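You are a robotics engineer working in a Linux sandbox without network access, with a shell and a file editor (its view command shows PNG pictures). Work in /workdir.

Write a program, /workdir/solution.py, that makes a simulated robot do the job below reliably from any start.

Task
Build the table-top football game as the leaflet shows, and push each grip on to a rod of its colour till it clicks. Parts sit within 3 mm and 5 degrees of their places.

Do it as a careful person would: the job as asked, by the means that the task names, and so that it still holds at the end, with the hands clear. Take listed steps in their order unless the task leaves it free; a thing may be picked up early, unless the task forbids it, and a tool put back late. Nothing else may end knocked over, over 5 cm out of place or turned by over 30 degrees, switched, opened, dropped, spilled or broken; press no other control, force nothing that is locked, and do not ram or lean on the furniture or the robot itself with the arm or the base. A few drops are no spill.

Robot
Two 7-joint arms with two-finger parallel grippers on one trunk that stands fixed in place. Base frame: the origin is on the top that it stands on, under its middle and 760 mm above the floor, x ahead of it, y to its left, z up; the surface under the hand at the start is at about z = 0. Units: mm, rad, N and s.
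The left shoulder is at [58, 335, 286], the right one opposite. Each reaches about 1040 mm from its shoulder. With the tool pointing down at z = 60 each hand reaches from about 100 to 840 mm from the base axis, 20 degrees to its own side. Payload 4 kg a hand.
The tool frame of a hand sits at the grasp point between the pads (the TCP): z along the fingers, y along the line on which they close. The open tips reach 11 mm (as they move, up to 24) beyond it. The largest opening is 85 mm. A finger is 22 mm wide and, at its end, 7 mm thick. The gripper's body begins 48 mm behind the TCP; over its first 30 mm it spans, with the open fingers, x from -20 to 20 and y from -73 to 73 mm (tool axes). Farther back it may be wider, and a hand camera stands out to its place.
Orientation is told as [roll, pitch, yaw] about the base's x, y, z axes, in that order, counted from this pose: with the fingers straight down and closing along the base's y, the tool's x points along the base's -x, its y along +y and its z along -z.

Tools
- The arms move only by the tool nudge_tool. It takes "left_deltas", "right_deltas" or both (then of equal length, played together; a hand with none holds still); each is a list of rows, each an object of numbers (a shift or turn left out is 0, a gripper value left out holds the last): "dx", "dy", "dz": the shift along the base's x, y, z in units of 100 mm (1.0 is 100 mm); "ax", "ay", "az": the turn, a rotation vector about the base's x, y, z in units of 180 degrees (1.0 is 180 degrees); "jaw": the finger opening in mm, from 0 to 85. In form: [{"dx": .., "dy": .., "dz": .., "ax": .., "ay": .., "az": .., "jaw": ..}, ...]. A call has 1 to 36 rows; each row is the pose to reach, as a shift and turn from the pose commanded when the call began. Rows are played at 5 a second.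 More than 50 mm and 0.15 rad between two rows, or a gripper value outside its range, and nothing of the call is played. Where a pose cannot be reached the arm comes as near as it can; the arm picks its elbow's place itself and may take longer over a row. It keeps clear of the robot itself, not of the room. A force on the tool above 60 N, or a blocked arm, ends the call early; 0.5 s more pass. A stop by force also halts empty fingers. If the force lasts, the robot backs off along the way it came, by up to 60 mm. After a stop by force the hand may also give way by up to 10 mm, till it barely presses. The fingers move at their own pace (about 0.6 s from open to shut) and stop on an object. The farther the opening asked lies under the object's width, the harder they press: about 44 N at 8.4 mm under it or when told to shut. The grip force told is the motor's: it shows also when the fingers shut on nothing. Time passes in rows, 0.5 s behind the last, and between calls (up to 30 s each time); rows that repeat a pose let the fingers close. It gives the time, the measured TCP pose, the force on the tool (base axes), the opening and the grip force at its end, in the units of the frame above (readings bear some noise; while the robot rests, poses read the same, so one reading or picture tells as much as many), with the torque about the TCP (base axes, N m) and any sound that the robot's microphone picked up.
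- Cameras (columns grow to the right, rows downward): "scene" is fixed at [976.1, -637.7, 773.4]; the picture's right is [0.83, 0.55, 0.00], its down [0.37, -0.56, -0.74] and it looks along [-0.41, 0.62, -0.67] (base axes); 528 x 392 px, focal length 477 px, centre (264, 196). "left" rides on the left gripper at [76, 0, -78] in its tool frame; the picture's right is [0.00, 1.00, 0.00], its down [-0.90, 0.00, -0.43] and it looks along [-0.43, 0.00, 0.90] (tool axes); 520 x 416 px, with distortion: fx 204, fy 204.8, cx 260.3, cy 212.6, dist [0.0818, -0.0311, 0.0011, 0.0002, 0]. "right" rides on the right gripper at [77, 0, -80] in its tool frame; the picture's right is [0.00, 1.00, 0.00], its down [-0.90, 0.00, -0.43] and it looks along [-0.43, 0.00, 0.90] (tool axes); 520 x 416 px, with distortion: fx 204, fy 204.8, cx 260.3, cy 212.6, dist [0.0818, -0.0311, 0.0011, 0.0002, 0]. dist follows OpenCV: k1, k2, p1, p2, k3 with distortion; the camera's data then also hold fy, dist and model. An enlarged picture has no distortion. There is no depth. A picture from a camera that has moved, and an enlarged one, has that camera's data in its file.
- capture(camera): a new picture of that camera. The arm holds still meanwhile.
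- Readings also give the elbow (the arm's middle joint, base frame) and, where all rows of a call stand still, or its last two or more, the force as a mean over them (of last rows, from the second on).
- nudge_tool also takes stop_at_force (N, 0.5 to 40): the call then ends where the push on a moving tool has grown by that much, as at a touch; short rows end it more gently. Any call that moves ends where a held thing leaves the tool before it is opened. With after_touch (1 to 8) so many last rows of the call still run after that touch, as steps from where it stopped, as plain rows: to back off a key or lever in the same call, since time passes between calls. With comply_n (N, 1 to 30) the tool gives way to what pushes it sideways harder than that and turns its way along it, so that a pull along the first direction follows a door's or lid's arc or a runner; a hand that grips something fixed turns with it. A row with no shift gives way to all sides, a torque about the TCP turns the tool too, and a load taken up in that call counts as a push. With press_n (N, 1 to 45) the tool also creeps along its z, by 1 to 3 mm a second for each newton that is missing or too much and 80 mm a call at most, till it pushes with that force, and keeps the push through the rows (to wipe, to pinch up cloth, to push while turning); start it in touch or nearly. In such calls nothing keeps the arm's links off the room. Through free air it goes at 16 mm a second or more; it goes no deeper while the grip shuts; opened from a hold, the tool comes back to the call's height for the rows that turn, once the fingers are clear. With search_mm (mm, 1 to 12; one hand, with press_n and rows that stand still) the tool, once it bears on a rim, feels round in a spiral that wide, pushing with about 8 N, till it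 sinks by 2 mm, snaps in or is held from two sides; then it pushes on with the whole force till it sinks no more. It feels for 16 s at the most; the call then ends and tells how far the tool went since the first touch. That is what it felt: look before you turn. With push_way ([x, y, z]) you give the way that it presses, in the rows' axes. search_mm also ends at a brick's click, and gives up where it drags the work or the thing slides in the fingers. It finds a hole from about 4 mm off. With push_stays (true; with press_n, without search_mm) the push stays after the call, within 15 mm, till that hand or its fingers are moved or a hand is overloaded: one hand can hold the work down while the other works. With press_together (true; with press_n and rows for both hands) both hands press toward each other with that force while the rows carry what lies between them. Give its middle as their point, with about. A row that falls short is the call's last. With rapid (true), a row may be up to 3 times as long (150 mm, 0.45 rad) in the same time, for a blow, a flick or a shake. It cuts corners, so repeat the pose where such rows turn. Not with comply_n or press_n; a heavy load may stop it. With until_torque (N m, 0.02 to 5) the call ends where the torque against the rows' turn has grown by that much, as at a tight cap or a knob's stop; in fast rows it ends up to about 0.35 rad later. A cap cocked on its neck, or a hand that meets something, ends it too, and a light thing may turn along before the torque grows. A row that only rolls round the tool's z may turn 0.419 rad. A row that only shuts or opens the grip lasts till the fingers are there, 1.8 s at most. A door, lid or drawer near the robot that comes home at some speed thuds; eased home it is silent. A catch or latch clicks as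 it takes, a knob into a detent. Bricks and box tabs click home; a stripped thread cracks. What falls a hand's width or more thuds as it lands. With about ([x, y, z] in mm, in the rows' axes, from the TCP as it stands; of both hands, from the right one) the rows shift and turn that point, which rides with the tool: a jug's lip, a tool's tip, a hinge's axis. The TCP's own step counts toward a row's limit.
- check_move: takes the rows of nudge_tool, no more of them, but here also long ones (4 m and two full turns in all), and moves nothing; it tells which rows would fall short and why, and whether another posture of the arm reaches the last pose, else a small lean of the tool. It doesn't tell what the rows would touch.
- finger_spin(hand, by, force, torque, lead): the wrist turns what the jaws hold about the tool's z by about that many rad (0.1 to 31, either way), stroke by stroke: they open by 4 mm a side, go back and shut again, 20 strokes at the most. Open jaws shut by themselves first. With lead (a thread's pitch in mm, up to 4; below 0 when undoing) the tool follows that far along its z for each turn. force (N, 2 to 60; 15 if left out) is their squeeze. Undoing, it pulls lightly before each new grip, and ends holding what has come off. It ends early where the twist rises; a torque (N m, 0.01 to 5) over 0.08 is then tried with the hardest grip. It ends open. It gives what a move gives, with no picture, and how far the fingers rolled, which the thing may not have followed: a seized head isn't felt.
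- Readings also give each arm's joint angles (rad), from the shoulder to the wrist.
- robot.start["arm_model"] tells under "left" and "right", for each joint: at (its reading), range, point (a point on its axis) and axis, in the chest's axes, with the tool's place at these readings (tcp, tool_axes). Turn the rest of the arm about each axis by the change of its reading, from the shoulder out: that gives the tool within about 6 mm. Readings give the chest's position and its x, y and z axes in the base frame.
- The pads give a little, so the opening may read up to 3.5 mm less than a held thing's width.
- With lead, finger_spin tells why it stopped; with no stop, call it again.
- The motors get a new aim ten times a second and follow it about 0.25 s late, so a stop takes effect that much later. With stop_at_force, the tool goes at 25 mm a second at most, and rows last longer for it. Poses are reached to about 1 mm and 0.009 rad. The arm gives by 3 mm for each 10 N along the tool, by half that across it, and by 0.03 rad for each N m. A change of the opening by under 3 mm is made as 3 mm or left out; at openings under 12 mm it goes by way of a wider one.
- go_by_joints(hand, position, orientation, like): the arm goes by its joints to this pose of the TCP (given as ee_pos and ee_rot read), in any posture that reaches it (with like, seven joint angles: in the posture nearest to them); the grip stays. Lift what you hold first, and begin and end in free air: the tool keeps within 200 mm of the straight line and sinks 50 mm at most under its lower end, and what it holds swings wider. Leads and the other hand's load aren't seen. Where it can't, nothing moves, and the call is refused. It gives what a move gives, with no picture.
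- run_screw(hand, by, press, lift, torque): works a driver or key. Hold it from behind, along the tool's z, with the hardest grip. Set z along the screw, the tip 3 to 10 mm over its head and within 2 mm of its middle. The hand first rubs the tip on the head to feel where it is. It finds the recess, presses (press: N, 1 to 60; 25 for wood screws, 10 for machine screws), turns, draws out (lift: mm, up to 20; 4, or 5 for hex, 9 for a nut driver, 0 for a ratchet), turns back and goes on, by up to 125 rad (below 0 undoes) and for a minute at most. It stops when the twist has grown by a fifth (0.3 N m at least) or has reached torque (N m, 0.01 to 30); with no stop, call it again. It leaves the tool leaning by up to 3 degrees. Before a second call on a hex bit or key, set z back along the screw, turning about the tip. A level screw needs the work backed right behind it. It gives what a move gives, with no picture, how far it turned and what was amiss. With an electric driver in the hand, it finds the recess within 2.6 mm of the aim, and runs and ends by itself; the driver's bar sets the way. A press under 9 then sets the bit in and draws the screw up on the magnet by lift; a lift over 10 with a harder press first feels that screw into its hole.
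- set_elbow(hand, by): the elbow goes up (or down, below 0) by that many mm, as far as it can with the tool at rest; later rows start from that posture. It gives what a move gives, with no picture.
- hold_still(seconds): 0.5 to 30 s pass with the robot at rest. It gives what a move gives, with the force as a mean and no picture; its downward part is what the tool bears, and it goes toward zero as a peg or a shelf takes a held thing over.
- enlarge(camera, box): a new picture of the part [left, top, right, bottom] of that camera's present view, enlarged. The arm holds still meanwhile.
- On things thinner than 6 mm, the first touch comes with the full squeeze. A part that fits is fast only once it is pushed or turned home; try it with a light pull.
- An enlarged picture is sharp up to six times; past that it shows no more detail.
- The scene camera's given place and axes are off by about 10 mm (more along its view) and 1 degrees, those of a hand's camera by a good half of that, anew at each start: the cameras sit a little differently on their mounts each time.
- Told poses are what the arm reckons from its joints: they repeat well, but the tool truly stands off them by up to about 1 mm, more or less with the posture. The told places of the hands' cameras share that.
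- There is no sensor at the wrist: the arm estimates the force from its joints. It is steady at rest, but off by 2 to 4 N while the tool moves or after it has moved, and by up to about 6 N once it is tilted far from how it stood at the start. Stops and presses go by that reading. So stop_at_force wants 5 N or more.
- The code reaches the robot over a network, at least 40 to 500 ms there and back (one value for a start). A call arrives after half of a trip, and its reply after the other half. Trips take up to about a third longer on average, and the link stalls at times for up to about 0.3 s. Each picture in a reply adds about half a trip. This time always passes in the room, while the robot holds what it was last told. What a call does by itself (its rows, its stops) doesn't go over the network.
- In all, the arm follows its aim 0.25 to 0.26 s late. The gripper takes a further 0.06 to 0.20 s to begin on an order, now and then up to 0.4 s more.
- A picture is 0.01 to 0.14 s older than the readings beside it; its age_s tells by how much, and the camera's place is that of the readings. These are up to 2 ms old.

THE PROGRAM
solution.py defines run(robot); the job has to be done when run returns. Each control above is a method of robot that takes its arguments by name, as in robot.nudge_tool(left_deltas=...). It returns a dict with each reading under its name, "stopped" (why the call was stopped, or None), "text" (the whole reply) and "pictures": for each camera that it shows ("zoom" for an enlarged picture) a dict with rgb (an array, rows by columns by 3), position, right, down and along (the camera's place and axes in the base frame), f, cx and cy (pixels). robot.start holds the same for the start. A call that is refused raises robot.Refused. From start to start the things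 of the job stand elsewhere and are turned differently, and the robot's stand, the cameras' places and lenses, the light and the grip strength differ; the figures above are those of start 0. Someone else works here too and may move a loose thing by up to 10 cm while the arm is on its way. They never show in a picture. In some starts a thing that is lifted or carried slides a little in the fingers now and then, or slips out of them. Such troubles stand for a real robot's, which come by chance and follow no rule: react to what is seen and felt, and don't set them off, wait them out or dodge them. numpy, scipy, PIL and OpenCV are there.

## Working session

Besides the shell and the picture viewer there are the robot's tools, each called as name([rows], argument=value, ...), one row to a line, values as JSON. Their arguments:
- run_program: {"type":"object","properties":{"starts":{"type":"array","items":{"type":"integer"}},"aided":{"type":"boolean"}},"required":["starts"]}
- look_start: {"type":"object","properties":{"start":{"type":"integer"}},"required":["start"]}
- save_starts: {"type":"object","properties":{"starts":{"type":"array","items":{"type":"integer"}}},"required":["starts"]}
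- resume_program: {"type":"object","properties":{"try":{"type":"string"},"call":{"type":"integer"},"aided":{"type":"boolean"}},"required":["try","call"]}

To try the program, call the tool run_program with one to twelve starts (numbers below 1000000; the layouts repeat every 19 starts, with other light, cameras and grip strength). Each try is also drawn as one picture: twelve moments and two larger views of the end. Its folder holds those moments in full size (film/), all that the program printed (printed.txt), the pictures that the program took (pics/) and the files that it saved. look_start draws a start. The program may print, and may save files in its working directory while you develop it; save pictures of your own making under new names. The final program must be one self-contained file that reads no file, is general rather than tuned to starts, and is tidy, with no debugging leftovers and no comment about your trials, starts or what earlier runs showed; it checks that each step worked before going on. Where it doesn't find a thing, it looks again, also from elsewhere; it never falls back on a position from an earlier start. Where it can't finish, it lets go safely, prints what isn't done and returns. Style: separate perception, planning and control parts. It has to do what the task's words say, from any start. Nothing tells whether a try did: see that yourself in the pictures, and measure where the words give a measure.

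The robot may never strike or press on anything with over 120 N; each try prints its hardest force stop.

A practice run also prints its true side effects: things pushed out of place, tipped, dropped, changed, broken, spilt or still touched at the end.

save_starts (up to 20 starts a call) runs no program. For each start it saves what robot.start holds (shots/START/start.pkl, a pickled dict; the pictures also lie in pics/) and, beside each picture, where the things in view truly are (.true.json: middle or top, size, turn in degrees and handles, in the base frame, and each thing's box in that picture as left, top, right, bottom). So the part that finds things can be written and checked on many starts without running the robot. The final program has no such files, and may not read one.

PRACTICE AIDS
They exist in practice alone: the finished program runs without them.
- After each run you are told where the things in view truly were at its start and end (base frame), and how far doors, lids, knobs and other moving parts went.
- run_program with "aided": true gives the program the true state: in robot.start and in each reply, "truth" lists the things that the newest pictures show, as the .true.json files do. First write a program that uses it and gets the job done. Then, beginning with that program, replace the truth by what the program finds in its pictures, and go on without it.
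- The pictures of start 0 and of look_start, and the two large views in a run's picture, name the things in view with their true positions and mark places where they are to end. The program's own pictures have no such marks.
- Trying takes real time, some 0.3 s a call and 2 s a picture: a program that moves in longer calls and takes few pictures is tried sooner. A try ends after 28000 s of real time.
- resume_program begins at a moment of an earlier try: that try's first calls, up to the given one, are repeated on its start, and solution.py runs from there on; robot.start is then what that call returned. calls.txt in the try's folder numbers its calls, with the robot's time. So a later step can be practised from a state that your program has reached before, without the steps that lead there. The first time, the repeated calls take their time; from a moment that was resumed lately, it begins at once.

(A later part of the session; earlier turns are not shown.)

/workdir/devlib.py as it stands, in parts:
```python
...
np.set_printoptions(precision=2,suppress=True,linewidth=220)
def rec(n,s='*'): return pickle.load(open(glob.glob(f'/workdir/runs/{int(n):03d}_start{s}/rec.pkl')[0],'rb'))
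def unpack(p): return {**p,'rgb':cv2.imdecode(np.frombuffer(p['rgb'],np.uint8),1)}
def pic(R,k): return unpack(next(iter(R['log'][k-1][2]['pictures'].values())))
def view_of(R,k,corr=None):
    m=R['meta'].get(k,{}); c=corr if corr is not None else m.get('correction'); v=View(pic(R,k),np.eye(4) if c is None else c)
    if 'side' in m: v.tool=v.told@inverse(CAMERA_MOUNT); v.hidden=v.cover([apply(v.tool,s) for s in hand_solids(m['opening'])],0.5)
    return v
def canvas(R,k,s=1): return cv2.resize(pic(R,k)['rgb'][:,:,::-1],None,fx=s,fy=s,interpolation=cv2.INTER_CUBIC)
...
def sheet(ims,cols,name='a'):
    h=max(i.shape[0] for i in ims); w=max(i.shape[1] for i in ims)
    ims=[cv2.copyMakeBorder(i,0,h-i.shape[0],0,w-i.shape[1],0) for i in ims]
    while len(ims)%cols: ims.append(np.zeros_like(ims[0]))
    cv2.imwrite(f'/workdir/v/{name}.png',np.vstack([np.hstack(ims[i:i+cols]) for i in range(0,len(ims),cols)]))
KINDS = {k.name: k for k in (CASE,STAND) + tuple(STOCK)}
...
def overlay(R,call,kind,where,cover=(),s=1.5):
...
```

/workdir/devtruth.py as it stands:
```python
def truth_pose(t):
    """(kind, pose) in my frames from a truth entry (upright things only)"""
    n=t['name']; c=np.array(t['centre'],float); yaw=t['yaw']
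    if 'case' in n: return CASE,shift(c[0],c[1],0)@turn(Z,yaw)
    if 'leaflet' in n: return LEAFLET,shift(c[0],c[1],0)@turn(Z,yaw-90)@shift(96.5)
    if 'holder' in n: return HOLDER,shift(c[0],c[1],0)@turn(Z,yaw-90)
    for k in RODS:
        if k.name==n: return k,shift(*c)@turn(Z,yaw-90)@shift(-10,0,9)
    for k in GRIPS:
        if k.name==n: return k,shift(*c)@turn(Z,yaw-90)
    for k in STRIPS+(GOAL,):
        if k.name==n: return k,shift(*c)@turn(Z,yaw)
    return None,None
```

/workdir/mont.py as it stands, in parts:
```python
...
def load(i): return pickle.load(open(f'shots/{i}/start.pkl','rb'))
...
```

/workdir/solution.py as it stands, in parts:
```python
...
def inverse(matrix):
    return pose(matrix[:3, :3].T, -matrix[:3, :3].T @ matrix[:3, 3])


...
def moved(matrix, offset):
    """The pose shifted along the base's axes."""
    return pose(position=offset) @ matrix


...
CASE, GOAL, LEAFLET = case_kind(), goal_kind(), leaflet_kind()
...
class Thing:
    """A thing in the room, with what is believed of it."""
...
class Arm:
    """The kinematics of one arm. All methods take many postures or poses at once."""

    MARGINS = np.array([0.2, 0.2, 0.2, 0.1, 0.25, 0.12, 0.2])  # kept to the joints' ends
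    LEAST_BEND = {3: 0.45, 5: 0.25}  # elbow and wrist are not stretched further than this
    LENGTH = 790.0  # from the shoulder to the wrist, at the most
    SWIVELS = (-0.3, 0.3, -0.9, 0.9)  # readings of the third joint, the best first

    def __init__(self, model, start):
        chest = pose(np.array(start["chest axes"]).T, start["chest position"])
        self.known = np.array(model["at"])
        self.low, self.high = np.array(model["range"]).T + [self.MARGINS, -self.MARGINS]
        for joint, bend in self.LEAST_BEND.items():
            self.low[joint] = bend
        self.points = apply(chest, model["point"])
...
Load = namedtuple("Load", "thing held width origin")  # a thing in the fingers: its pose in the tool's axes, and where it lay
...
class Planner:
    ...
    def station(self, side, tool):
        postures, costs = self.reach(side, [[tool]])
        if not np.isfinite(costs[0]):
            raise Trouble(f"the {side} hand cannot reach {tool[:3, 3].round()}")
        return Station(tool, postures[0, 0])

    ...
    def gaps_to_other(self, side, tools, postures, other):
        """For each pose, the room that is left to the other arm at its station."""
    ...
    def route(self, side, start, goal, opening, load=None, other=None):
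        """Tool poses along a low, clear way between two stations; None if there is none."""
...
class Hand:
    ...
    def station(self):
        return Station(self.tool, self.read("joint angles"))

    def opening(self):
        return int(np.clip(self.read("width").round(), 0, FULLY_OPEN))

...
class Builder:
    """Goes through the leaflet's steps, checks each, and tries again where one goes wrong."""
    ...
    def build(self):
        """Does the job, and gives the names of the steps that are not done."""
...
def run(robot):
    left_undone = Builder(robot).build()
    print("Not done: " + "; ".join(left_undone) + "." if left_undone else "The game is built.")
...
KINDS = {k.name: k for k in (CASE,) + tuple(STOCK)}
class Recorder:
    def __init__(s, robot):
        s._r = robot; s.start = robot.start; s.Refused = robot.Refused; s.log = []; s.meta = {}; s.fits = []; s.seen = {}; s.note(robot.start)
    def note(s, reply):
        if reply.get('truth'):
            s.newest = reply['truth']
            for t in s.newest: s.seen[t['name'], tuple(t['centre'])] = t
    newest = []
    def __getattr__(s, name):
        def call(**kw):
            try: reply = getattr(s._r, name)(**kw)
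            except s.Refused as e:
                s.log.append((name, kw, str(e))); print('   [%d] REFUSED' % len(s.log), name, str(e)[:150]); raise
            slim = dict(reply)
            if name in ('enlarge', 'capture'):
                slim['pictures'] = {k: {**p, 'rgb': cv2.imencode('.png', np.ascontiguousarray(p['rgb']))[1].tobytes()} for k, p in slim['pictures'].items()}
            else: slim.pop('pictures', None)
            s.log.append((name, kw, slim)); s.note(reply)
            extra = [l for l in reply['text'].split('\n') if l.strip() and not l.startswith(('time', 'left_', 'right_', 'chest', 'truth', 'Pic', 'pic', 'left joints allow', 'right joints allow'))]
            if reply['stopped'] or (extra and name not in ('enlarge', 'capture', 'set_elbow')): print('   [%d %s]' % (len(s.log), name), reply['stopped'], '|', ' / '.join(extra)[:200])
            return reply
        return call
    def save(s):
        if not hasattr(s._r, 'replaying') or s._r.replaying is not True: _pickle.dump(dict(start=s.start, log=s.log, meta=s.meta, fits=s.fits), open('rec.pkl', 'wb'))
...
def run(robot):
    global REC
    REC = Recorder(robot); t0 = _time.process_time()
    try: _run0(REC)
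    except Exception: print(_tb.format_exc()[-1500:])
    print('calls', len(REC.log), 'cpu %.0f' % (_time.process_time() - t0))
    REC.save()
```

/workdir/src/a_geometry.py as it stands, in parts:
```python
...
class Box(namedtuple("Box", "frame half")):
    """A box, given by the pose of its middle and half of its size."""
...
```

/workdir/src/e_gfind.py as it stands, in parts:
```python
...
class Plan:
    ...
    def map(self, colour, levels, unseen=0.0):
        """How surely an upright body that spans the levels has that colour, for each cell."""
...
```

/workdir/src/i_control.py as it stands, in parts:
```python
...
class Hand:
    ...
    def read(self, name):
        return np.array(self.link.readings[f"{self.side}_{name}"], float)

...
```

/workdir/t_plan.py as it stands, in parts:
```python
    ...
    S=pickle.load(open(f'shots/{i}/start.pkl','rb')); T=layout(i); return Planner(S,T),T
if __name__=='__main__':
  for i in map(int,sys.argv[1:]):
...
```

```bash
cd /workdir; export OMP_NUM_THREADS=1; cat > t_ov.py <<'E'
exec(open('devlib.py').read())
# t_ov.py RUN:START:call,call ...  (best stored fit of each call)
ims=[]
for a in sys.argv[1:]:
  n,s,cs=a.split(':'); R=rec(n,s)
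  for c in map(int,cs.split(',')):
    F=[f for f in R['fits'] if f['call']==c]
    if not F: ims.append(canvas(R,c)); continue
    f=max(F,key=lambda f:f['support']); ims.append(overlay(R,c,KINDS[f['kind']],f['pose'],[Box(*b) for b in f['cover']],1))
sheet(ims,3)
E
python3 t_ov.py 19:1:49,63,64 19:2:365,369 19:3:462; grep -n -A12 "fitting the goal call" runs/019_start3/printed.txt | cut -c1-130 | head -30
```

```text
14:== fitting the goal call 53 t 151
15-   56 check_loose  goal             s0.89 v1.00 d[ 0.4 -0.2  0.2  0.1 -0.2  0.2] err(-1.2 -0.9 -0.0|0.4)
16-   56 check_loose  goal             s0.67 v1.00 d[-0.3  0.2 -0.1 -0.   0.1  0.2] err(-1.4 -0.9 -0.4|-179.6)
17-  took left cost 0.7 lean 0 open +14 width 55.2 to [ 477. -178.   33.]
18-   62 check_load   goal             s0.82 v0.79 d[ 0.2 -0.1 -0.3 -0.  -0.4 -0.5] err(0.6 -0.6 0.4|0.1)
19-   62 check_load   goal             s0.82 v0.79 d[ 0.2 -0.1 -0.3 -0.  -0.4 -0.5] err(0.6 -0.6 0.4|0.1)
20-   63 check_case   case             s0.00 v0.04 d[-0.4  1.2 -0.   0.  -0.  -0. ] err(-1.0 -0.2 -0.2|0.1)
21-While fitting the goal: the case is not where it was.
22-   66 check_load   goal             s0.85 v0.78 d[-0.   0.   0.   0.   0.1 -0. ] err(-1.5 -1.3 0.1|0.1)
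23-   66 check_load   goal             s0.29 v0.52 d[  3.4  -1.7  10.6  -5.4 -24.9  -2.5] err(1.9 -2.9 10.7|-1.3)
24-  lower True [-0.36  1.16 -0.2 ] [ 3.8 -0.6  4.6]
25-   75 refind_case  case             s1.00 v1.00 d[ 1.  -0.5 -0.2 -0.   0.2 -0. ] err(0.0 -1.5 -0.2|-0.0)
26-  stock leaflet(2.2 -2.4 -1.0|0.0) reddefe(1.1 -1.4 -0.1|-0.2) redatta(0.9 -1.3 -0.0|-0.4) bluedef(-1.9 1.7 -0.1|-0.2) blueatt(
--
35:== fitting the goal call 105 t 291
36-  107 check_loose  goal             s0.88 v1.00 d[ 0.1  0.1 -0.   0.  -0.2 -0.2] err(-1.5 -0.7 -0.1|0.3)
37-  107 check_loose  goal             s0.67 v1.00 d[-0.  -0.1 -0.4 -0.   0.1 -0.2] err(-1.6 -0.7 -0.4|-179.7)
38-  took left cost 0.4 lean 0 open +14 width 54.9 to [475. 127.  32.]
39-  112 check_load   goal             s0.83 v0.78 d[-0.  -0.2 -0.2  0.1 -0.4  0. ] err(-1.1 -0.5 0.8|-0.1)
40-  112 check_load   goal             s0.83 v0.78 d[-0.  -0.2 -0.2  0.1 -0.4  0. ] err(-1.1 -0.5 0.8|-0.1)
41-  113 check_case   case             s0.00 v0.04 d[0. 0. 0. 0. 0. 0.] err(-1.0 -0.2 -0.3|-0.0)
42-While fitting the goal: the case is not where it was.
43-  115 check_load   goal             s0.80 v0.78 d[-0.  0.  0.  0.  0.  0.] err(-1.1 -0.2 0.0|0.4)
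44-  115 check_load   goal             s0.29 v0.62 d[ 0.3 -1.6  7.6  0.8 -1.1  5.8] err(-0.8 -1.8 7.6|6.3)
45-  lower True [-0.19  0.15 -0.09] [ 2.2 -0.6  2.2]
46-  124 refind_case  case             s1.00 v1.00 d[ 0.7 -0.3 -0.1  0.   0.1  0. ] err(-0.3 -1.3 -0.1|0.0)
47-  stock leaflet(2.1 -2.4 -1.0|0.0) reddefe(1.2 -1.5 -0.0|-0.2) redatta(1.5 -1.5 0.0|-0.1) bluedef(-1.8 1.8 -0.1|-0.2) blueatt(-
```

View /workdir/v/a.png

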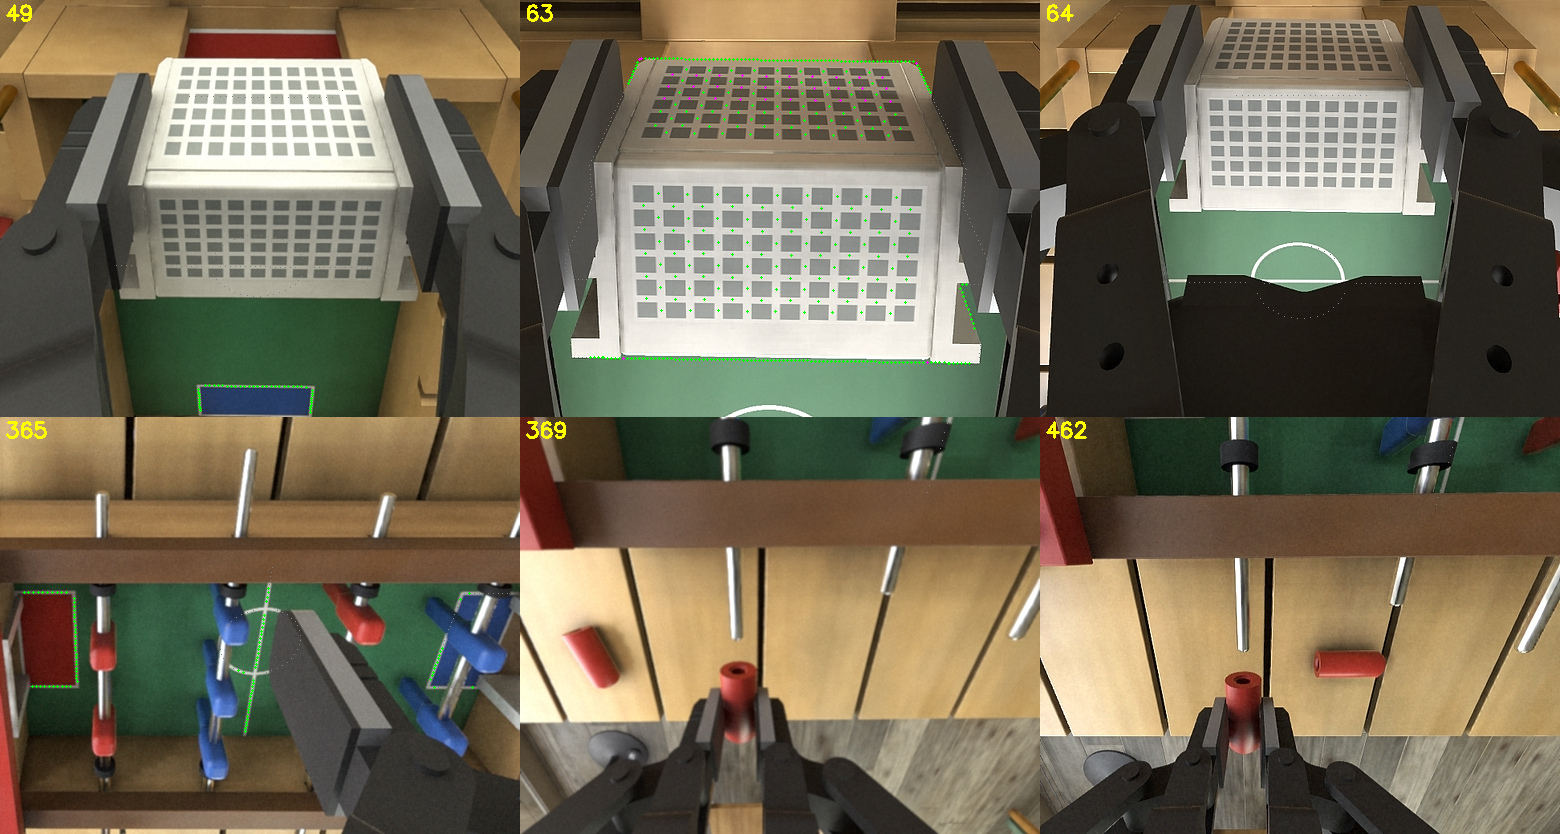

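```bash
cd /workdir; export OMP_NUM_THREADS=1; cat > replay.py <<'E'
"""replay(run, start, until) -> namespace with the Builder stopped before call until+1 (code of that run)"""
import glob,pickle,cv2,numpy as np,io,contextlib,sys
class Stop(BaseException): pass
class Fake:
    replaying=True
    class Refused(Exception): pass
    def __init__(s,R,until): s.R=R; s.start=R['start']; s.k=0; s.until=until
    def __getattr__(s,name):
        def call(**kw):
            if s.k>=min(s.until,len(s.R['log'])): raise Stop
            n,k0,r=s.R['log'][s.k]; s.k+=1
            if n!=name: print('DIVERGED at',s.k,n,name,file=sys.stderr); raise Stop
            if isinstance(r,str): raise s.Refused(r)
            r=dict(r)
            if 'pictures' in r: r['pictures']={k:{**p,'rgb':cv2.imdecode(np.frombuffer(p['rgb'],np.uint8),1)} for k,p in r['pictures'].items()}
            return r
        return call
def plain(B,N):
    """state in a form that can be loaded under other code"""
    T=B.table; ix={id(t):i for i,t in enumerate(T.things)}
    return dict(things=[(t.kind.name,t.pose,ix.get(id(t.base))) for t in T.things],outline=T.outline,start=B.crew.link.robot.start,readings={k:v for k,v in B.crew.link.readings.items() if k!='pictures'},
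      hands={s:dict(tool=h.tool,correction=h.correction,load=h.load and (ix.get(id(h.load.thing)),)+tuple(h.load[1:])) for s,h in B.crew.hands.items()})
if __name__=='__main__':
    n,s,until=map(int,sys.argv[1].split(':')); d=glob.glob(f'runs/{n:03d}_start{s}')[0]; R=pickle.load(open(d+'/rec.pkl','rb'))
    N={'__name__':'sol'}; exec(compile(open(d+'/solution.py').read(),'sol','exec'),N); F=Fake(R,until); N['REC']=N['Recorder'](F); B=N['Builder'](N['REC'])
    try:
        with contextlib.redirect_stdout(io.StringIO()): B.build()
    except Stop: pass
    pickle.dump(plain(B,N),open(f'v/state_{n}_{s}_{until}.pkl','wb')); print('saved at',F.k)
E
cat >> devlib.py <<'E'
def state(a):
    """a Builder (present code) in the state that replay.py saved"""
    import os,subprocess,types
    f='v/state_%s.pkl'%a.replace(':','_')
    if not os.path.exists(f): subprocess.run([sys.executable,'replay.py',a])
    S=pickle.load(open(f,'rb')); B=Builder(types.SimpleNamespace(start=S['start'])); T=B.table; B.crew.link.readings={**B.crew.link.readings,**S['readings']}
    T.things=[Thing(KINDS[n],p) for n,p,_ in S['things']]; T.outline=S['outline']; T.case=next((t for t in T.things if t.kind is CASE),None)
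    for t,(_,_,b) in zip(T.things,S['things']): t.base=None if b is None else T.things[b]
    for s,h in S['hands'].items():
        H=B.crew.hands[s]; H.tool,H.correction=h['tool'],h['correction']; H.load=h['load'] and Load(T.things[h['load'][0]],*h['load'][1:])
    return B
def why_route(P,side,start,goal,opening,load=None,other=None):
    g0=P.gaps
    def gaps(side,tools,postures,opening,ignore=(),load=None,other=None):
        r=g0(side,tools,postures,opening,ignore,load,other); print('  room',r.round().astype(int)[:60], 'other', P.gaps_to_other(side,np.asarray(tools),postures,other).min() if other else '', 'zmax',np.asarray(tools)[:,2,3].max().round()); return r
    P.gaps=gaps; r=P.route(side,start,goal,opening,load,other); del P.gaps; print('route',r is not None)
E
cat > t_dbg.py <<'E'
exec(open('devlib.py').read())
B=state('19:5:189'); P=B.planner; r=B.crew.hands['right']; l=B.crew.hands['left']
print(r.station().posture, r.tool[:3,3], l.station().posture)
g=P.station('right',moved(r.load.origin,(0,0,45))@inverse(r.load.held)); print(g.posture)
why_route(P,'right',r.station(),g,r.opening(),r.load,l.station())
E
python3 t_dbg.py; tail -8 runs/019_start5/calls.txt
```

```text
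saved at 189
[ 0.79  1.06  0.18  0.93 -0.22  0.87 -2.19] [615.09 168.91  69.9 ] [-1.39  0.38 -0.26  1.16  0.1   1.61  1.52]
[ 0.33  0.86  0.3   1.38 -0.45  0.79 -2.39]
  room [13  1  0 -4 -6 -7 -6 -7 -3 -4 -6 -4 -6 -7 -7 -5 -7 -7 -7 -7 -1 12 17 25 37 43 44 44] other 407.3450076284602 zmax 73.0
  room [13  1 -1 -4 -6 -7 -6 -7 -3 -5 -6 -4 -6 -7 -7 -5 -7 -7 -7 -7 -2 11 17 25 36 43 44 44] other 407.3450076284602 zmax 73.0
  room [13 12 17 26 37 48 46 46 34 32 32 30 27 26 25 24 23 23 22 22 22 21 19 18 17 20 27 37 60 60 60 60 60 60 60 60 55 44] other 407.3450076284602 zmax 130.0
  room [13  1 -1  4  4  2  8 14 19 22 26 25 24 23 23 22 22 22 21 19 18 17 13 15 23 32 60 60 56 50 44] other 407.3450076284602 zmax 130.0
  room [13 12 17 27 39 50 60 60 60 60 60 60 60 60 60 60 60 60 60 60 60 60 60 60 60 60 60 60 60 60 60 60 60 60 60 60 60 60 60 60 60 58 44] other 407.3450076284602 zmax 170.0
  room [13  2  4 13 13 18 27 35 41 54 60 60 60 60 60 60 60 60 60 60 60 60 60 60 60 39 38 60 60 60 60 60 52 44] other 407.3450076284602 zmax 170.0
  room [13 12 19 30 43 60 60 60 60 60 60 60 60 60 60 60 60 60 60 60 60 60 60 60 60 60 60 60 60 60 60 60 60 60 60 60 60 60 60 60 60 60 60 60 60 60 60 60 57 44] other 407.3450076284602 zmax 220.0
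  room [13  4  8 18 24 28 37 48 60 60 60 60 60 60 60 60 60 60 60 60 60 60 60 60 60 60 60 60 60 60 60 60 60 60 60 60 60 60 54 44] other 407.3450076284602 zmax 220.0
  room [13 12 18 29 41 60 60 60 60 60 60 60 60 60 60 60 60 60 60 60 60 60 60 60 60 60 60 60 60 60 60 60 60 60 60 60 60 60 60 60 60 60 60 60 60 60 60 60 60 60 60 60 60 60 60 60 60 58 44] other 407.3450076284602 zmax 280.0
  room [13  6 11 23 33 48 51 60 60 60 60 60 60 60 60 60 60 60 60 60 60 60 60 60 60 60 60 60 60 60 60 60 60 60 60 60 60 60 60 60 60 60 60 60 56 44] other 407.3450076284602 zmax 280.0
  room [13  7 12 25 37 50 60 60 60 60 60 60 60 60 60 60 60 60 60 60 60 60 60 60 60 60 60 60 60 60 60 60 60 60 60 60 60 60 60 60 60 60 60 60 60 60 60 60 60 60 60 60 56 44] other 407.3450076284602 zmax 340.0
route False
182 417.7 s go_by_joints
183 429.8 s go_by_joints
184 429.9 s enlarge
185 434.5 s nudge_tool
186 435.7 s nudge_tool
187 437.5 s nudge_tool
188 441.4 s nudge_tool
189 443.3 s nudge_tool
```

View /workdir/runs/019_start5/film.png

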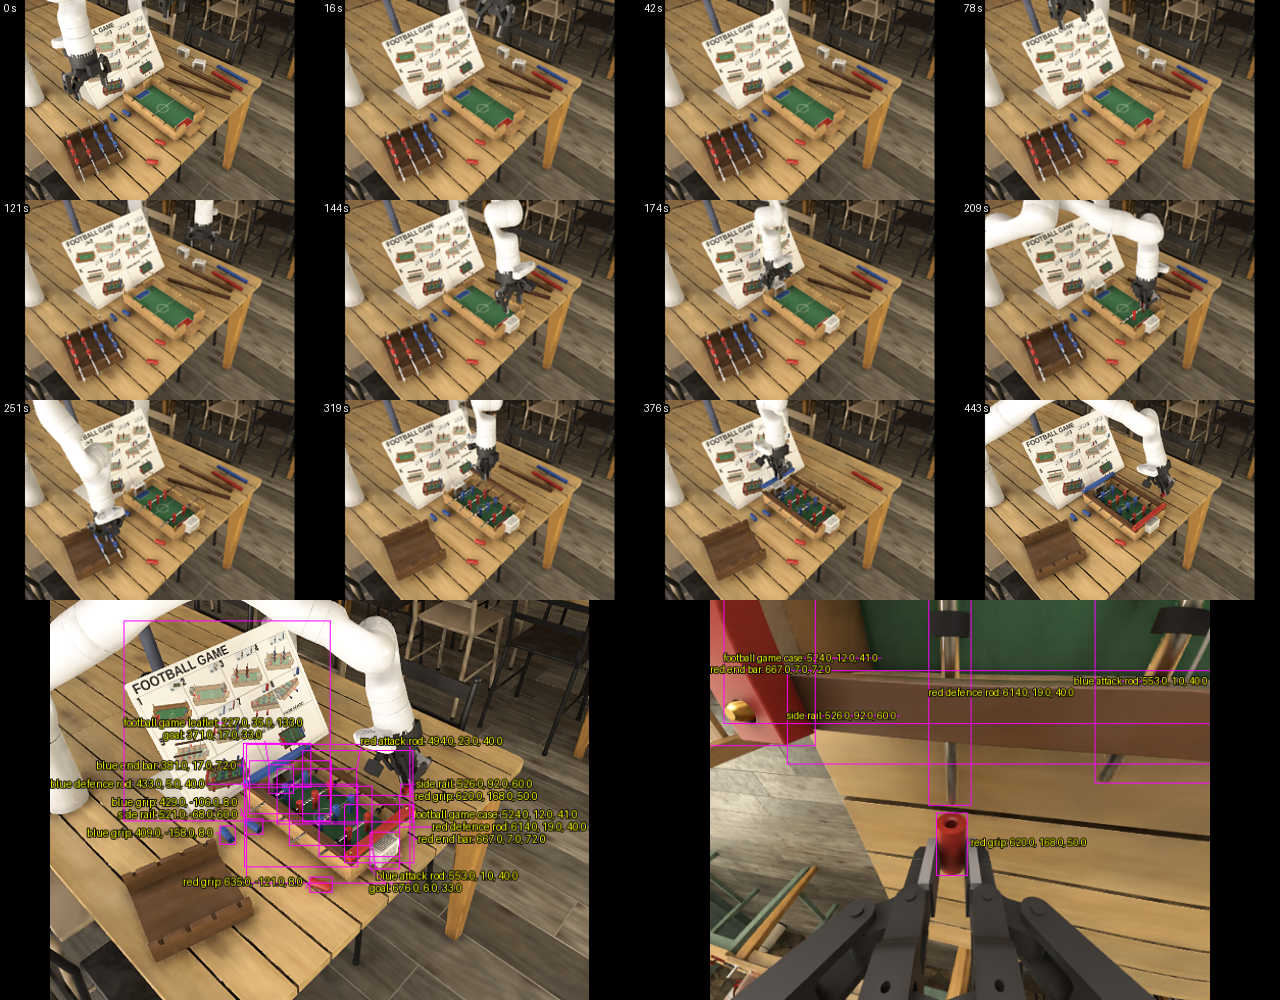

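```bash
cd /workdir && ls && wc -l src/* && cat build.sh && cat src/a_geometry.py src/b_kit.py
```

```text
D0.npy
X1.npy
__pycache__
bak
build.sh
dev_grip.py
dev_phys.py
dev_rec.py
dev_state.py
dev_survey.py
devlib.py
devtruth.py
ed.py
exp.py
geo1.py
geo2.py
geo3.py
geo4.py
geo5.py
kin0.py
lib0.py
mkstate.py
mont.py
mz.py
pics
replay.py
runs
shots
solution.py
src
start0
t1.py
t_cal.py
t_case.py
t_dbg.py
t_find.py
t_fit.py
t_goal.py
t_held.py
t_ik.py
t_map.py
t_mask.py
t_ov.py
t_plan.py
t_refit.py
t_rod.py
t_shape.py
t_stock.py
t_why.py
v
  128 src/a_geometry.py
  167 src/b_kit.py
   44 src/c_hand.py
   97 src/d_view.py
  173 src/e_fit.py
  195 src/e_gfind.py
   77 src/f_arm.py
   94 src/g_grasps.py
  165 src/h_planner.py
  125 src/h_tchooser.py
  169 src/i_control.py
  154 src/j_lookout.py
  197 src/k_builder.py
 1785 total
#!/bin/bash
# build.sh [dev files...]
cd /workdir; cat src/[a-z]_*.py "$@" > solution.py; python3 -m py_compile solution.py && wc -l solution.py
"""Builds the table-top football game in the order of its leaflet.

Lengths are in mm, angles in rad unless a name says otherwise, and a pose is a 4 x 4 matrix.
The parts of this file: geometry, the kit, the hand, perception, planning, control, the job.
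"""
import contextlib
import functools
import itertools
from collections import namedtuple

import cv2
import numpy as np
from scipy import ndimage
from scipy.optimize import least_squares
from scipy.spatial.transform import Rotation


class Trouble(Exception):
    """A step did not work; the text says why."""


# ======================================================================================
# Geometry
# ======================================================================================

X, Y, Z = np.eye(3)


def pose(rotation=np.eye(3), position=(0, 0, 0)):
    matrix = np.eye(4)
    matrix[:3, :3], matrix[:3, 3] = rotation, position
    return matrix


def shift(x=0.0, y=0.0, z=0.0):
    return pose(position=(x, y, z))


def turn(axis, degrees):
    return pose(Rotation.from_rotvec(np.radians(degrees) * axis).as_matrix())


def inverse(matrix):
    return pose(matrix[:3, :3].T, -matrix[:3, :3].T @ matrix[:3, 3])


def apply(matrix, points):
    return np.asarray(points, float) @ matrix[:3, :3].T + matrix[:3, 3]


def from_vector(vector):
    """The pose of a shift and a rotation vector, six numbers in all."""
    return pose(Rotation.from_rotvec(vector[3:]).as_matrix(), vector[:3])


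def to_vector(matrix):
    return np.r_[matrix[:3, 3], Rotation.from_matrix(matrix[:3, :3]).as_rotvec()]


def moved(matrix, offset):
    """The pose shifted along the base's axes."""
    return pose(position=offset) @ matrix


def apart(a, b):
    """The distance and the angle (degrees) between two poses."""
    vector = to_vector(inverse(a) @ b)
    return np.linalg.norm(vector[:3]), np.degrees(np.linalg.norm(vector[3:]))


def between(a, b, share):
    return a @ from_vector(to_vector(inverse(a) @ b) * share)


def heading(vector):
    """The direction of a vector as seen from above, in degrees."""
    return np.degrees(np.arctan2(vector[1], vector[0]))


def levelled(matrix, z):
    """The upright pose at that height that is most like a pose."""
    return shift(*matrix[:2, 3], z) @ turn(Z, heading(matrix[:3, 0]))


def unit(vectors):
    return vectors / np.maximum(np.linalg.norm(vectors, axis=-1, keepdims=True), 1e-9)


def corners(xs, ys, zs):
    return np.array(list(itertools.product(xs, ys, zs)), float)


def ring(radius, count=32):
    angles = np.arange(count) * 2 * np.pi / count
    return radius * np.c_[np.cos(angles), np.sin(angles)]


def lathed(*stations):
    """Points of a round body along x, from (x, radius) pairs."""
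    return np.vstack([np.c_[np.full(32, x), ring(radius)] for x, radius in stations])


class Box(namedtuple("Box", "frame half")):
    """A box, given by the pose of its middle and half of its size."""

    @classmethod
    def spanning(cls, xs, ys, zs):
        low, high = np.sort([xs, ys, zs], axis=1).T
        return cls(pose(position=(low + high) / 2), (high - low) / 2)

    def placed(self, matrix):
        return Box(matrix @ self.frame, self.half)

    def corners(self):
        return apply(self.frame, corners(*[(-h, h) for h in self.half]))

    def edge_points(self, spacing):
        """Points along the twelve edges."""
        axes = [np.linspace(-h, h, int(2 * h / spacing) + 2) for h in self.half]
        grid = corners(*axes)
        return apply(self.frame, grid[np.isclose(np.abs(grid), self.half).sum(1) >= 2])

    def distance(self, points):
        """How far points lie outside of the box; below 0 within it."""
        over = np.abs(apply(inverse(self.frame), points)) - self.half
        return np.linalg.norm(np.maximum(over, 0), axis=-1) + np.minimum(over.max(-1), 0)


# ======================================================================================
# The kit: the shapes of its parts, and where the leaflet puts them
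# ======================================================================================

Solid = namedtuple("Solid", "colour points")  # a convex piece whose outline can be seen


class Kind:
    """One sort of thing, in its own axes: z is up, x is its long way."""

    def __init__(self, name, colour, boxes, solids=(), lines=(), rest=0.0, margin=1.5):
        self.name, self.colour, self.boxes = name, colour, boxes
        self.rest, self.margin = rest, margin  # the origin's height at rest; the berth that the hands give it
        self.solids = solids or [Solid(colour, box.corners()) for box in boxes]
        self.lines = np.array(lines, float).reshape(-1, 2, 3)  # white lines: their two ends
        self.points = np.vstack([box.corners() for box in boxes])
        self.hull = Box.spanning(*zip(self.points.min(0), self.points.max(0)))
        self.size = 2 * self.hull.half


FLOOR_Z, WALL_Z, PIN_Z, ROD_Z = 12.1, 54.0, 82.0, 49.0
PIN_X, PIN_Y = 143.0, 80.0
GOAL_AREA_X = 123.2
ROD_TIP, ROD_TAIL, COLLAR_X = 125.0, -105.0, 59.5
GRIP_HALF, GRIP_RADIUS, GRIP_DEPTH = 20.0, 8.0, 18.5


def case_kind():
    """The case: x runs from the red end to the blue one, the origin is on the table."""
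    lines = [((0, -72), (0, -27)), ((0, -20), (0, 20)), ((0, 27), (0, 72))]
    boxes = [Box.spanning((-150, 150), (-85, 85), (0, FLOOR_Z)), Box.spanning((-176, 176), (-36, 36), (0, FLOOR_Z))]
    for end in (-1, 1):
        arc = [(23.3 * end * np.cos(a), 23.3 * np.sin(a)) for a in np.linspace(-1.35, 1.35, 19)]
        lines += list(zip(arc, arc[1:])) + [((107.2 * end, -31), (107.2 * end, 31))]
        boxes.append(Box.spanning((-150, 150), (75 * end, 85 * end), (0, WALL_Z)))
        for side in (-1, 1):
            lines.append(((110 * end, 33.7 * side), (136 * end, 33.7 * side)))
            boxes.append(Box.spanning((140 * end, 150 * end), (28 * side, 75 * side), (0, WALL_Z)))
            boxes.append(Box.spanning((-2.5, 2.5), (-2.5, 2.5), (WALL_Z, PIN_Z)).placed(shift(PIN_X * end, PIN_Y * side)))
    kind = Kind("case", "green", boxes, lines=np.pad(lines, ((0, 0), (0, 0), (0, 1)), constant_values=FLOOR_Z))
    kind.solids = []
    return kind


def goal_kind():
    """A goal: its mouth faces -x, and the two ribs of each side take the end wall between them."""
    height = (-20.5, 20.5)
    boxes = [Box.spanning((-16.9, 16.9), (-27.5, 27.5), height)]
    boxes += [Box.spanning(xs, (27 * side, 32 * side), height) for xs in ((-16.9, -13.4), (-2.6, 1.1)) for side in (-1, 1)]
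    net = []  # the threads between the meshes of the roof and of the back
    for first, along in (((-8.0, 0, 20.4), 4.03 * X), ((16.9, 0, -15.1), 5.13 * Z)):
        for row, column in itertools.product(range(6), range(10)):
            mesh = first + row * along + 4.41 * (column - 4.5) * Y
            net += [(mesh + along / 2 - Y, mesh + along / 2 + Y)] * (row < 5)
            net += [(mesh + 2.205 * Y - unit(along), mesh + 2.205 * Y + unit(along))] * (column < 9)
    return Kind("goal", "white", boxes, lines=net, rest=20.5)


def strip_kind(name, colour, length):
    """A side rail or an end bar, with a hole near each end."""
    box = Box.spanning((-length / 2, length / 2), (-8, 8), (-6, 6))
    holes = [Solid("hole", np.c_[ring(3.0) + (end * (length / 2 - 9), 0), np.full(32, 6)]) for end in (-1, 1)]
    return Kind(name, colour, [box], [Solid(colour, box.corners())] + holes, rest=6.0)


def rod_kind(name, colour, men):
    """A rod: the origin is midway between its collars, and the end that takes the grip is at +x."""
    boxes = [Box.spanning((ROD_TAIL, ROD_TIP), (-3, 3), (-3, 3))]
    solids = [Solid("steel", lathed((ROD_TAIL, 1.8), (ROD_TAIL + 1, 2.7), (ROD_TIP - 1, 2.7), (ROD_TIP, 1.8)))]
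    for x in (-COLLAR_X, COLLAR_X):
        boxes.append(Box.spanning((x - 2.5, x + 2.5), (-6, 6), (-6, 6)))
        solids.append(Solid("black", lathed((x - 2.5, 6), (x + 2.5, 6))))
    for x in men:
        boxes.append(Box.spanning((x - 7, x + 7), (-6, 6), (-34, 16)))
        solids.append(Solid(colour, rounded((14, 12, 28), 3.8) + (x, 0, 2)))
        solids.append(Solid(colour, rounded((10, 8, 26), 1.5) + (x, 0, -21)))
    kind = Kind(name, colour, boxes, solids, rest=43.0)
    kind.men = men
    return kind


def rounded(size, radius):
    """Points of a box with rounded edges."""
    ball = radius * unit(corners(*[(0, 0.5, 1)] * 3)[1:])
    return np.vstack([(np.array(size) / 2 - radius + ball) * signs for signs in corners(*[(-1, 1)] * 3)])


def grip_kind(colour):
    """A grip: its hole is at -x, and its other end is bevelled."""
    body = lathed((-GRIP_HALF, 8.4), (GRIP_HALF - 3, 8.4), (GRIP_HALF, 6))
    box = Box.spanning((-GRIP_HALF, GRIP_HALF), *[(-GRIP_RADIUS, GRIP_RADIUS)] * 2)
    return Kind(colour + " grip", colour, [box], [Solid(colour, body)], rest=GRIP_RADIUS)


def leaflet_kind():
    """The leaflet on its stand: its lower edge is the y axis, and it leans back towards -x."""
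    board = Box.spanning((-3, 0), (-210, 210), (0, 305)).placed(turn(Y, -30))
    foot = Box.spanning((-193, 0), (-210, 210), (0, 4))
    return Kind("leaflet", "white", [board, foot], [Solid("paper", board.corners())], margin=12)


CASE, GOAL, LEAFLET = case_kind(), goal_kind(), leaflet_kind()
HOLDER = Kind("rod holder", "brown", [Box.spanning(xs, (-88, 88), (0, top)) for xs, top in
                                      (((-85, 85), 6), ((-85, -75), 45), ((75, 85), 45))], margin=4)
STAND = Kind("robot's stand", "white", [Box.spanning((-65, 65), (-65, 65), (0, 350))], margin=15)
RAIL = strip_kind("side rail", "brown", 304)
RED_BAR, BLUE_BAR = strip_kind("red end bar", "red", 178), strip_kind("blue end bar", "blue", 178)
RED_DEFENCE, RED_ATTACK = rod_kind("red defence rod", "red", (-28, 28)), rod_kind("red attack rod", "red", (-44, 0, 44))
BLUE_DEFENCE, BLUE_ATTACK = rod_kind("blue defence rod", "blue", (-28, 28)), rod_kind("blue attack rod", "blue", (-44, 0, 44))
RED_GRIP, BLUE_GRIP = grip_kind("red"), grip_kind("blue")
STRIPS = (RAIL, RED_BAR, BLUE_BAR)
RODS = (RED_DEFENCE, RED_ATTACK, BLUE_DEFENCE, BLUE_ATTACK)
GRIPS = (RED_GRIP, BLUE_GRIP)
STOCK = {LEAFLET: 1, **dict.fromkeys(RODS, 1), HOLDER: 1, GOAL: 2, RAIL: 2, RED_BAR: 1, BLUE_BAR: 1, RED_GRIP: 2, BLUE_GRIP: 2}


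class Thing:
    """A thing in the room, with what is believed of it."""

    def __init__(self, kind, where, base=None):
        self.kind, self.pose = kind, where
        self.base = base  # the thing that it has been fitted to

    def boxes(self):
        return [box.placed(self.pose) for box in self.kind.boxes]

    def points(self):
        return apply(self.pose, self.kind.points)


def boxes_of(things):
    return [box for thing in things for box in thing.boxes()]


class Table:
    """What is believed to be on the table."""

    def __init__(self):
        self.things, self.case = [], None
        self.outline = None  # of an area that is known to be table top

    def loose(self, kind):
        return [thing for thing in self.things if thing.kind is kind and thing.base is None]

    def fitted(self, kind):
        return [thing for thing in self.things if thing.kind is kind and thing.base is not None]

    def besides(self, *left_out):
        return [thing for thing in self.things if thing not in left_out]

    def move(self, thing, where):
        """Gives a thing a new pose, along with all that is fitted to it."""
        for other in self.things:
            if other.base is thing:
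                self.move(other, where @ inverse(thing.pose) @ other.pose)
        thing.pose = where

    @contextlib.contextmanager
    def supposing(self, things):
        """For a while, the table holds these things instead."""
        present, self.things = self.things, things
        try:
            yield
        finally:
            self.things = present
```

```bash
cd /workdir && cat src/j_lookout.py
```

```text
class Lookout:
    """Takes the cameras where they are needed, and keeps the beliefs about the table true to what they see."""

    HEIGHT, CEILING = 450, 275  # of a camera that surveys; above all that stands on the table
    # What each hand surveys, from the case: away from the robot and to the left; the second round fills in.
    ROUNDS = ({"left": ((-240, 60), (-130, 330), (110, 330)), "right": ((130, 0), (100, -290), (-150, -290), (-240, -60))},
              {"left": ((0, 0), (220, 130), (0, 470), (-300, 330)), "right": ((0, -130), (220, -200), (0, -470), (-300, -330))})

    def __init__(self, crew):
        self.crew, self.planner, self.table = crew, crew.planner, crew.planner.table

    @contextlib.contextmanager
    def aloft(self):
        """For a while, the hands stay above anything that may stand on the table."""
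        for hand in self.crew.hands.values():
            self.crew.park(hand)
        self.planner.ceiling = self.CEILING
        try:
            yield
        finally:
            self.planner.ceiling = 0.0

    def look_down(self, side, target, radius=280, height=HEIGHT):
        hand = self.crew.alone(side)
        self.crew.travel(hand, self.planner.viewpoint(side, target, height, hand.station().posture))
        return hand.look(target[None], radius)

    def seek_case(self):
        """Roughly where the case is: by the fixed camera, or else by those on the hands."""
        where = spot_case(View(self.crew.link.call("capture", camera="scene")["pictures"]["scene"]))
        for side, spot in itertools.product(SIDES, ((500, 0), (400, 350), (150, 500))):
            if where is None:
                where = spot_case(self.look_down(side, np.array([spot[0], spot[1] if side == "left" else -spot[1], 0.0]), 600))
        if where is None:
            raise Trouble("the case is not to be seen")
        return where

    def calibrate(self, side, case):
        """Measures how a hand's camera sits on its mount; gives the pose of the case."""
        hand, tools, views, fits = self.crew.alone(side), [], [], []
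        for _ in range(9):
            station = self.planner.viewpoint(side, case[:3, 3], self.HEIGHT, hand.station().posture, tools)
            tools.append(station.tool)
            self.crew.travel(hand, station)
            view = hand.look(apply(case, CASE.points), 20)
            rough = spot_case(view)
            found = None if rough is None else fit(view, CASE, rough, anywhere(rough), reaches=(8, 4, 2, 1, 0.8))
            if found and found.support > 0.7 and found.seen > 0.4:
                views, fits, case = views[-3:] + [view], fits[-3:] + [found], levelled(found.pose, 0)
                if len(views) == 4:
                    correction, case, miss = solve_mount(views, fits)
                    if miss < 4:
                        hand.correction = correction
                        return case
        raise Trouble(f"the {side} camera's views of the case do not agree")

    def survey(self):
        """Finds the case and all loose things afresh."""
        with self.aloft():
            where = self.seek_case()
            for side, hand in self.crew.hands.items():
                if hand.correction is None:
                    where = self.calibrate(side, where)
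            self.table.case = self.table.case or Thing(CASE, where)
            built = [self.table.case] + [thing for thing in self.table.things if thing.base is not None]
            self.refind_case(self.look_down("right", where[:3, 3], 200))
            wanted = {kind: count - len(self.table.fitted(kind)) for kind, count in STOCK.items()}
            middle, views = self.table.case.pose[:3, 3], []
            for spots in self.ROUNDS:
                for side, spot in [(side, spot) for side in SIDES[::-1] for spot in spots[side]]:
                    with contextlib.suppress(Trouble):
                        views.append(self.look_down(side, middle + apply(turn(Z, heading(middle)), (*spot, 0))))
                found = take_stock(views, built + self.planner.stands, wanted)
                missing = [kind.name for kind, count in wanted.items() if sum(thing.kind is kind for thing in found) < count]
                if not missing:
                    break
            self.table.things = built + found
            points = np.vstack([thing.points() for thing in self.table.things + self.planner.stands])
            self.table.outline = cv2.convexHull(points[:, :2].astype(np.float32))
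            if missing:
                raise Trouble("not found: " + ", ".join(missing))

    def refind_case(self, view):
        """Finds the case anywhere in a view."""
        case, rough = self.table.case, spot_case(view)
        if rough is not None:
            self.table.move(case, rough)
            found = fit(view, CASE, rough, on_table(rough), boxes_of(self.table.besides(case)), (8, 4, 2, 1, 0.8))
        if rough is None or found.support < 0.6:
            raise Trouble("the case is not where it was")
        self.table.move(case, found.pose)

    def cover(self, *left_out):
        """The boxes of all that may hide a thing, with each load where its hand is now."""
        for hand in self.crew.hands.values():
            if hand.load:
                hand.load.thing.pose = hand.tool @ hand.load.held
        return boxes_of(self.table.besides(*left_out))

    def check_case(self, hand):
        """Measures the case anew from where a hand is."""
        case = self.table.case
        view = hand.look(apply(case.pose, CASE.lines.reshape(-1, 3)))
        found = fit(view, CASE, case.pose, near(case.pose), self.cover(case))
        if found.support < 0.7:
            raise Trouble("the case is not where it was")
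        self.table.move(case, found.pose)

    def check_loose(self, hand, thing):
        """Measures a loose thing anew from where a hand is; tells whether it lies as it was thought to."""
        view, before = hand.look(thing.points(), 15), thing.pose
        starts = [before @ turn(Z, way) for way in ((0, 180) if thing.kind in GRIPS + (GOAL,) else (0,))]
        fits = [fit(view, thing.kind, start, on_table(start), self.cover(thing)) for start in starts]
        found = max(fits, key=lambda found: found.support + 0.3 * (thing.kind in GRIPS and hole_agrees(view, found.pose)))
        if found.support < 0.5 or found.seen < 0.25:
            raise Trouble(f"the {thing.kind.name} is not where it was")
        thing.pose = found.pose
        distance, angle = apart(before, found.pose)
        return distance < 8 and angle < 6

    def check_load(self, hand):
        """Measures how the thing that a hand holds sits in its fingers."""
        thing = hand.load.thing
        view = hand.look(apply(hand.tool @ hand.load.held, thing.kind.points), 8)
        start, cover = hand.tool @ hand.load.held, self.cover() and ()
        snug = fit(view, thing.kind, start, in_fingers(hand.tool, hand.opening(), 0.8), cover, (2, 1, 0.6, 0.5))
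        slid = fit(view, thing.kind, start, in_fingers(hand.tool, hand.opening(), 15), cover, (8, 5, 3, 1.5, 0.8, 0.5))
        found = slid if slid.support > snug.support + 0.12 else snug
        if found.support < 0.45:
            raise Trouble(f"the {thing.kind.name} does not sit in the fingers as it should")
        hand.load = hand.load._replace(held=inverse(hand.tool) @ found.pose)

    def check_rod(self, hand, rod):
        """Measures how far a rod in the case has slid and rolled from its seat; gives both, in mm and degrees."""
        self.check_case(hand)
        seat = self.table.case.pose @ seat_of(rod.kind).pose
        start = seat @ shift(apply(inverse(seat), rod.pose[:3, 3])[0])
        view = hand.look(rod.points(), 6)
        found = fit(view, rod.kind, start, in_notches(start, 0.3 if apart(hand.tool, rod.pose)[0] > 150 else 0.02), self.cover(rod))
        if found.support < 0.4:
            raise Trouble(f"the {rod.kind.name} is not in its notches")
        slide, _, _, roll, _, _ = to_vector(inverse(seat) @ found.pose)
        self.table.move(rod, found.pose @ turn(X, -np.degrees(roll)))
        return slide, np.degrees(roll)

    def check_fitted(self, hand, thing):
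        """Makes sure that a part sits where it was put."""
        view = hand.look(thing.points(), 8)
        found = fit(view, thing.kind, thing.pose, near(thing.pose), self.cover(thing))
        distance, angle = apart(found.pose, thing.pose)
        if found.support < 0.45 or distance > 2.5 or angle > 4:
            raise Trouble(f"the {thing.kind.name} does not sit in its place")
```

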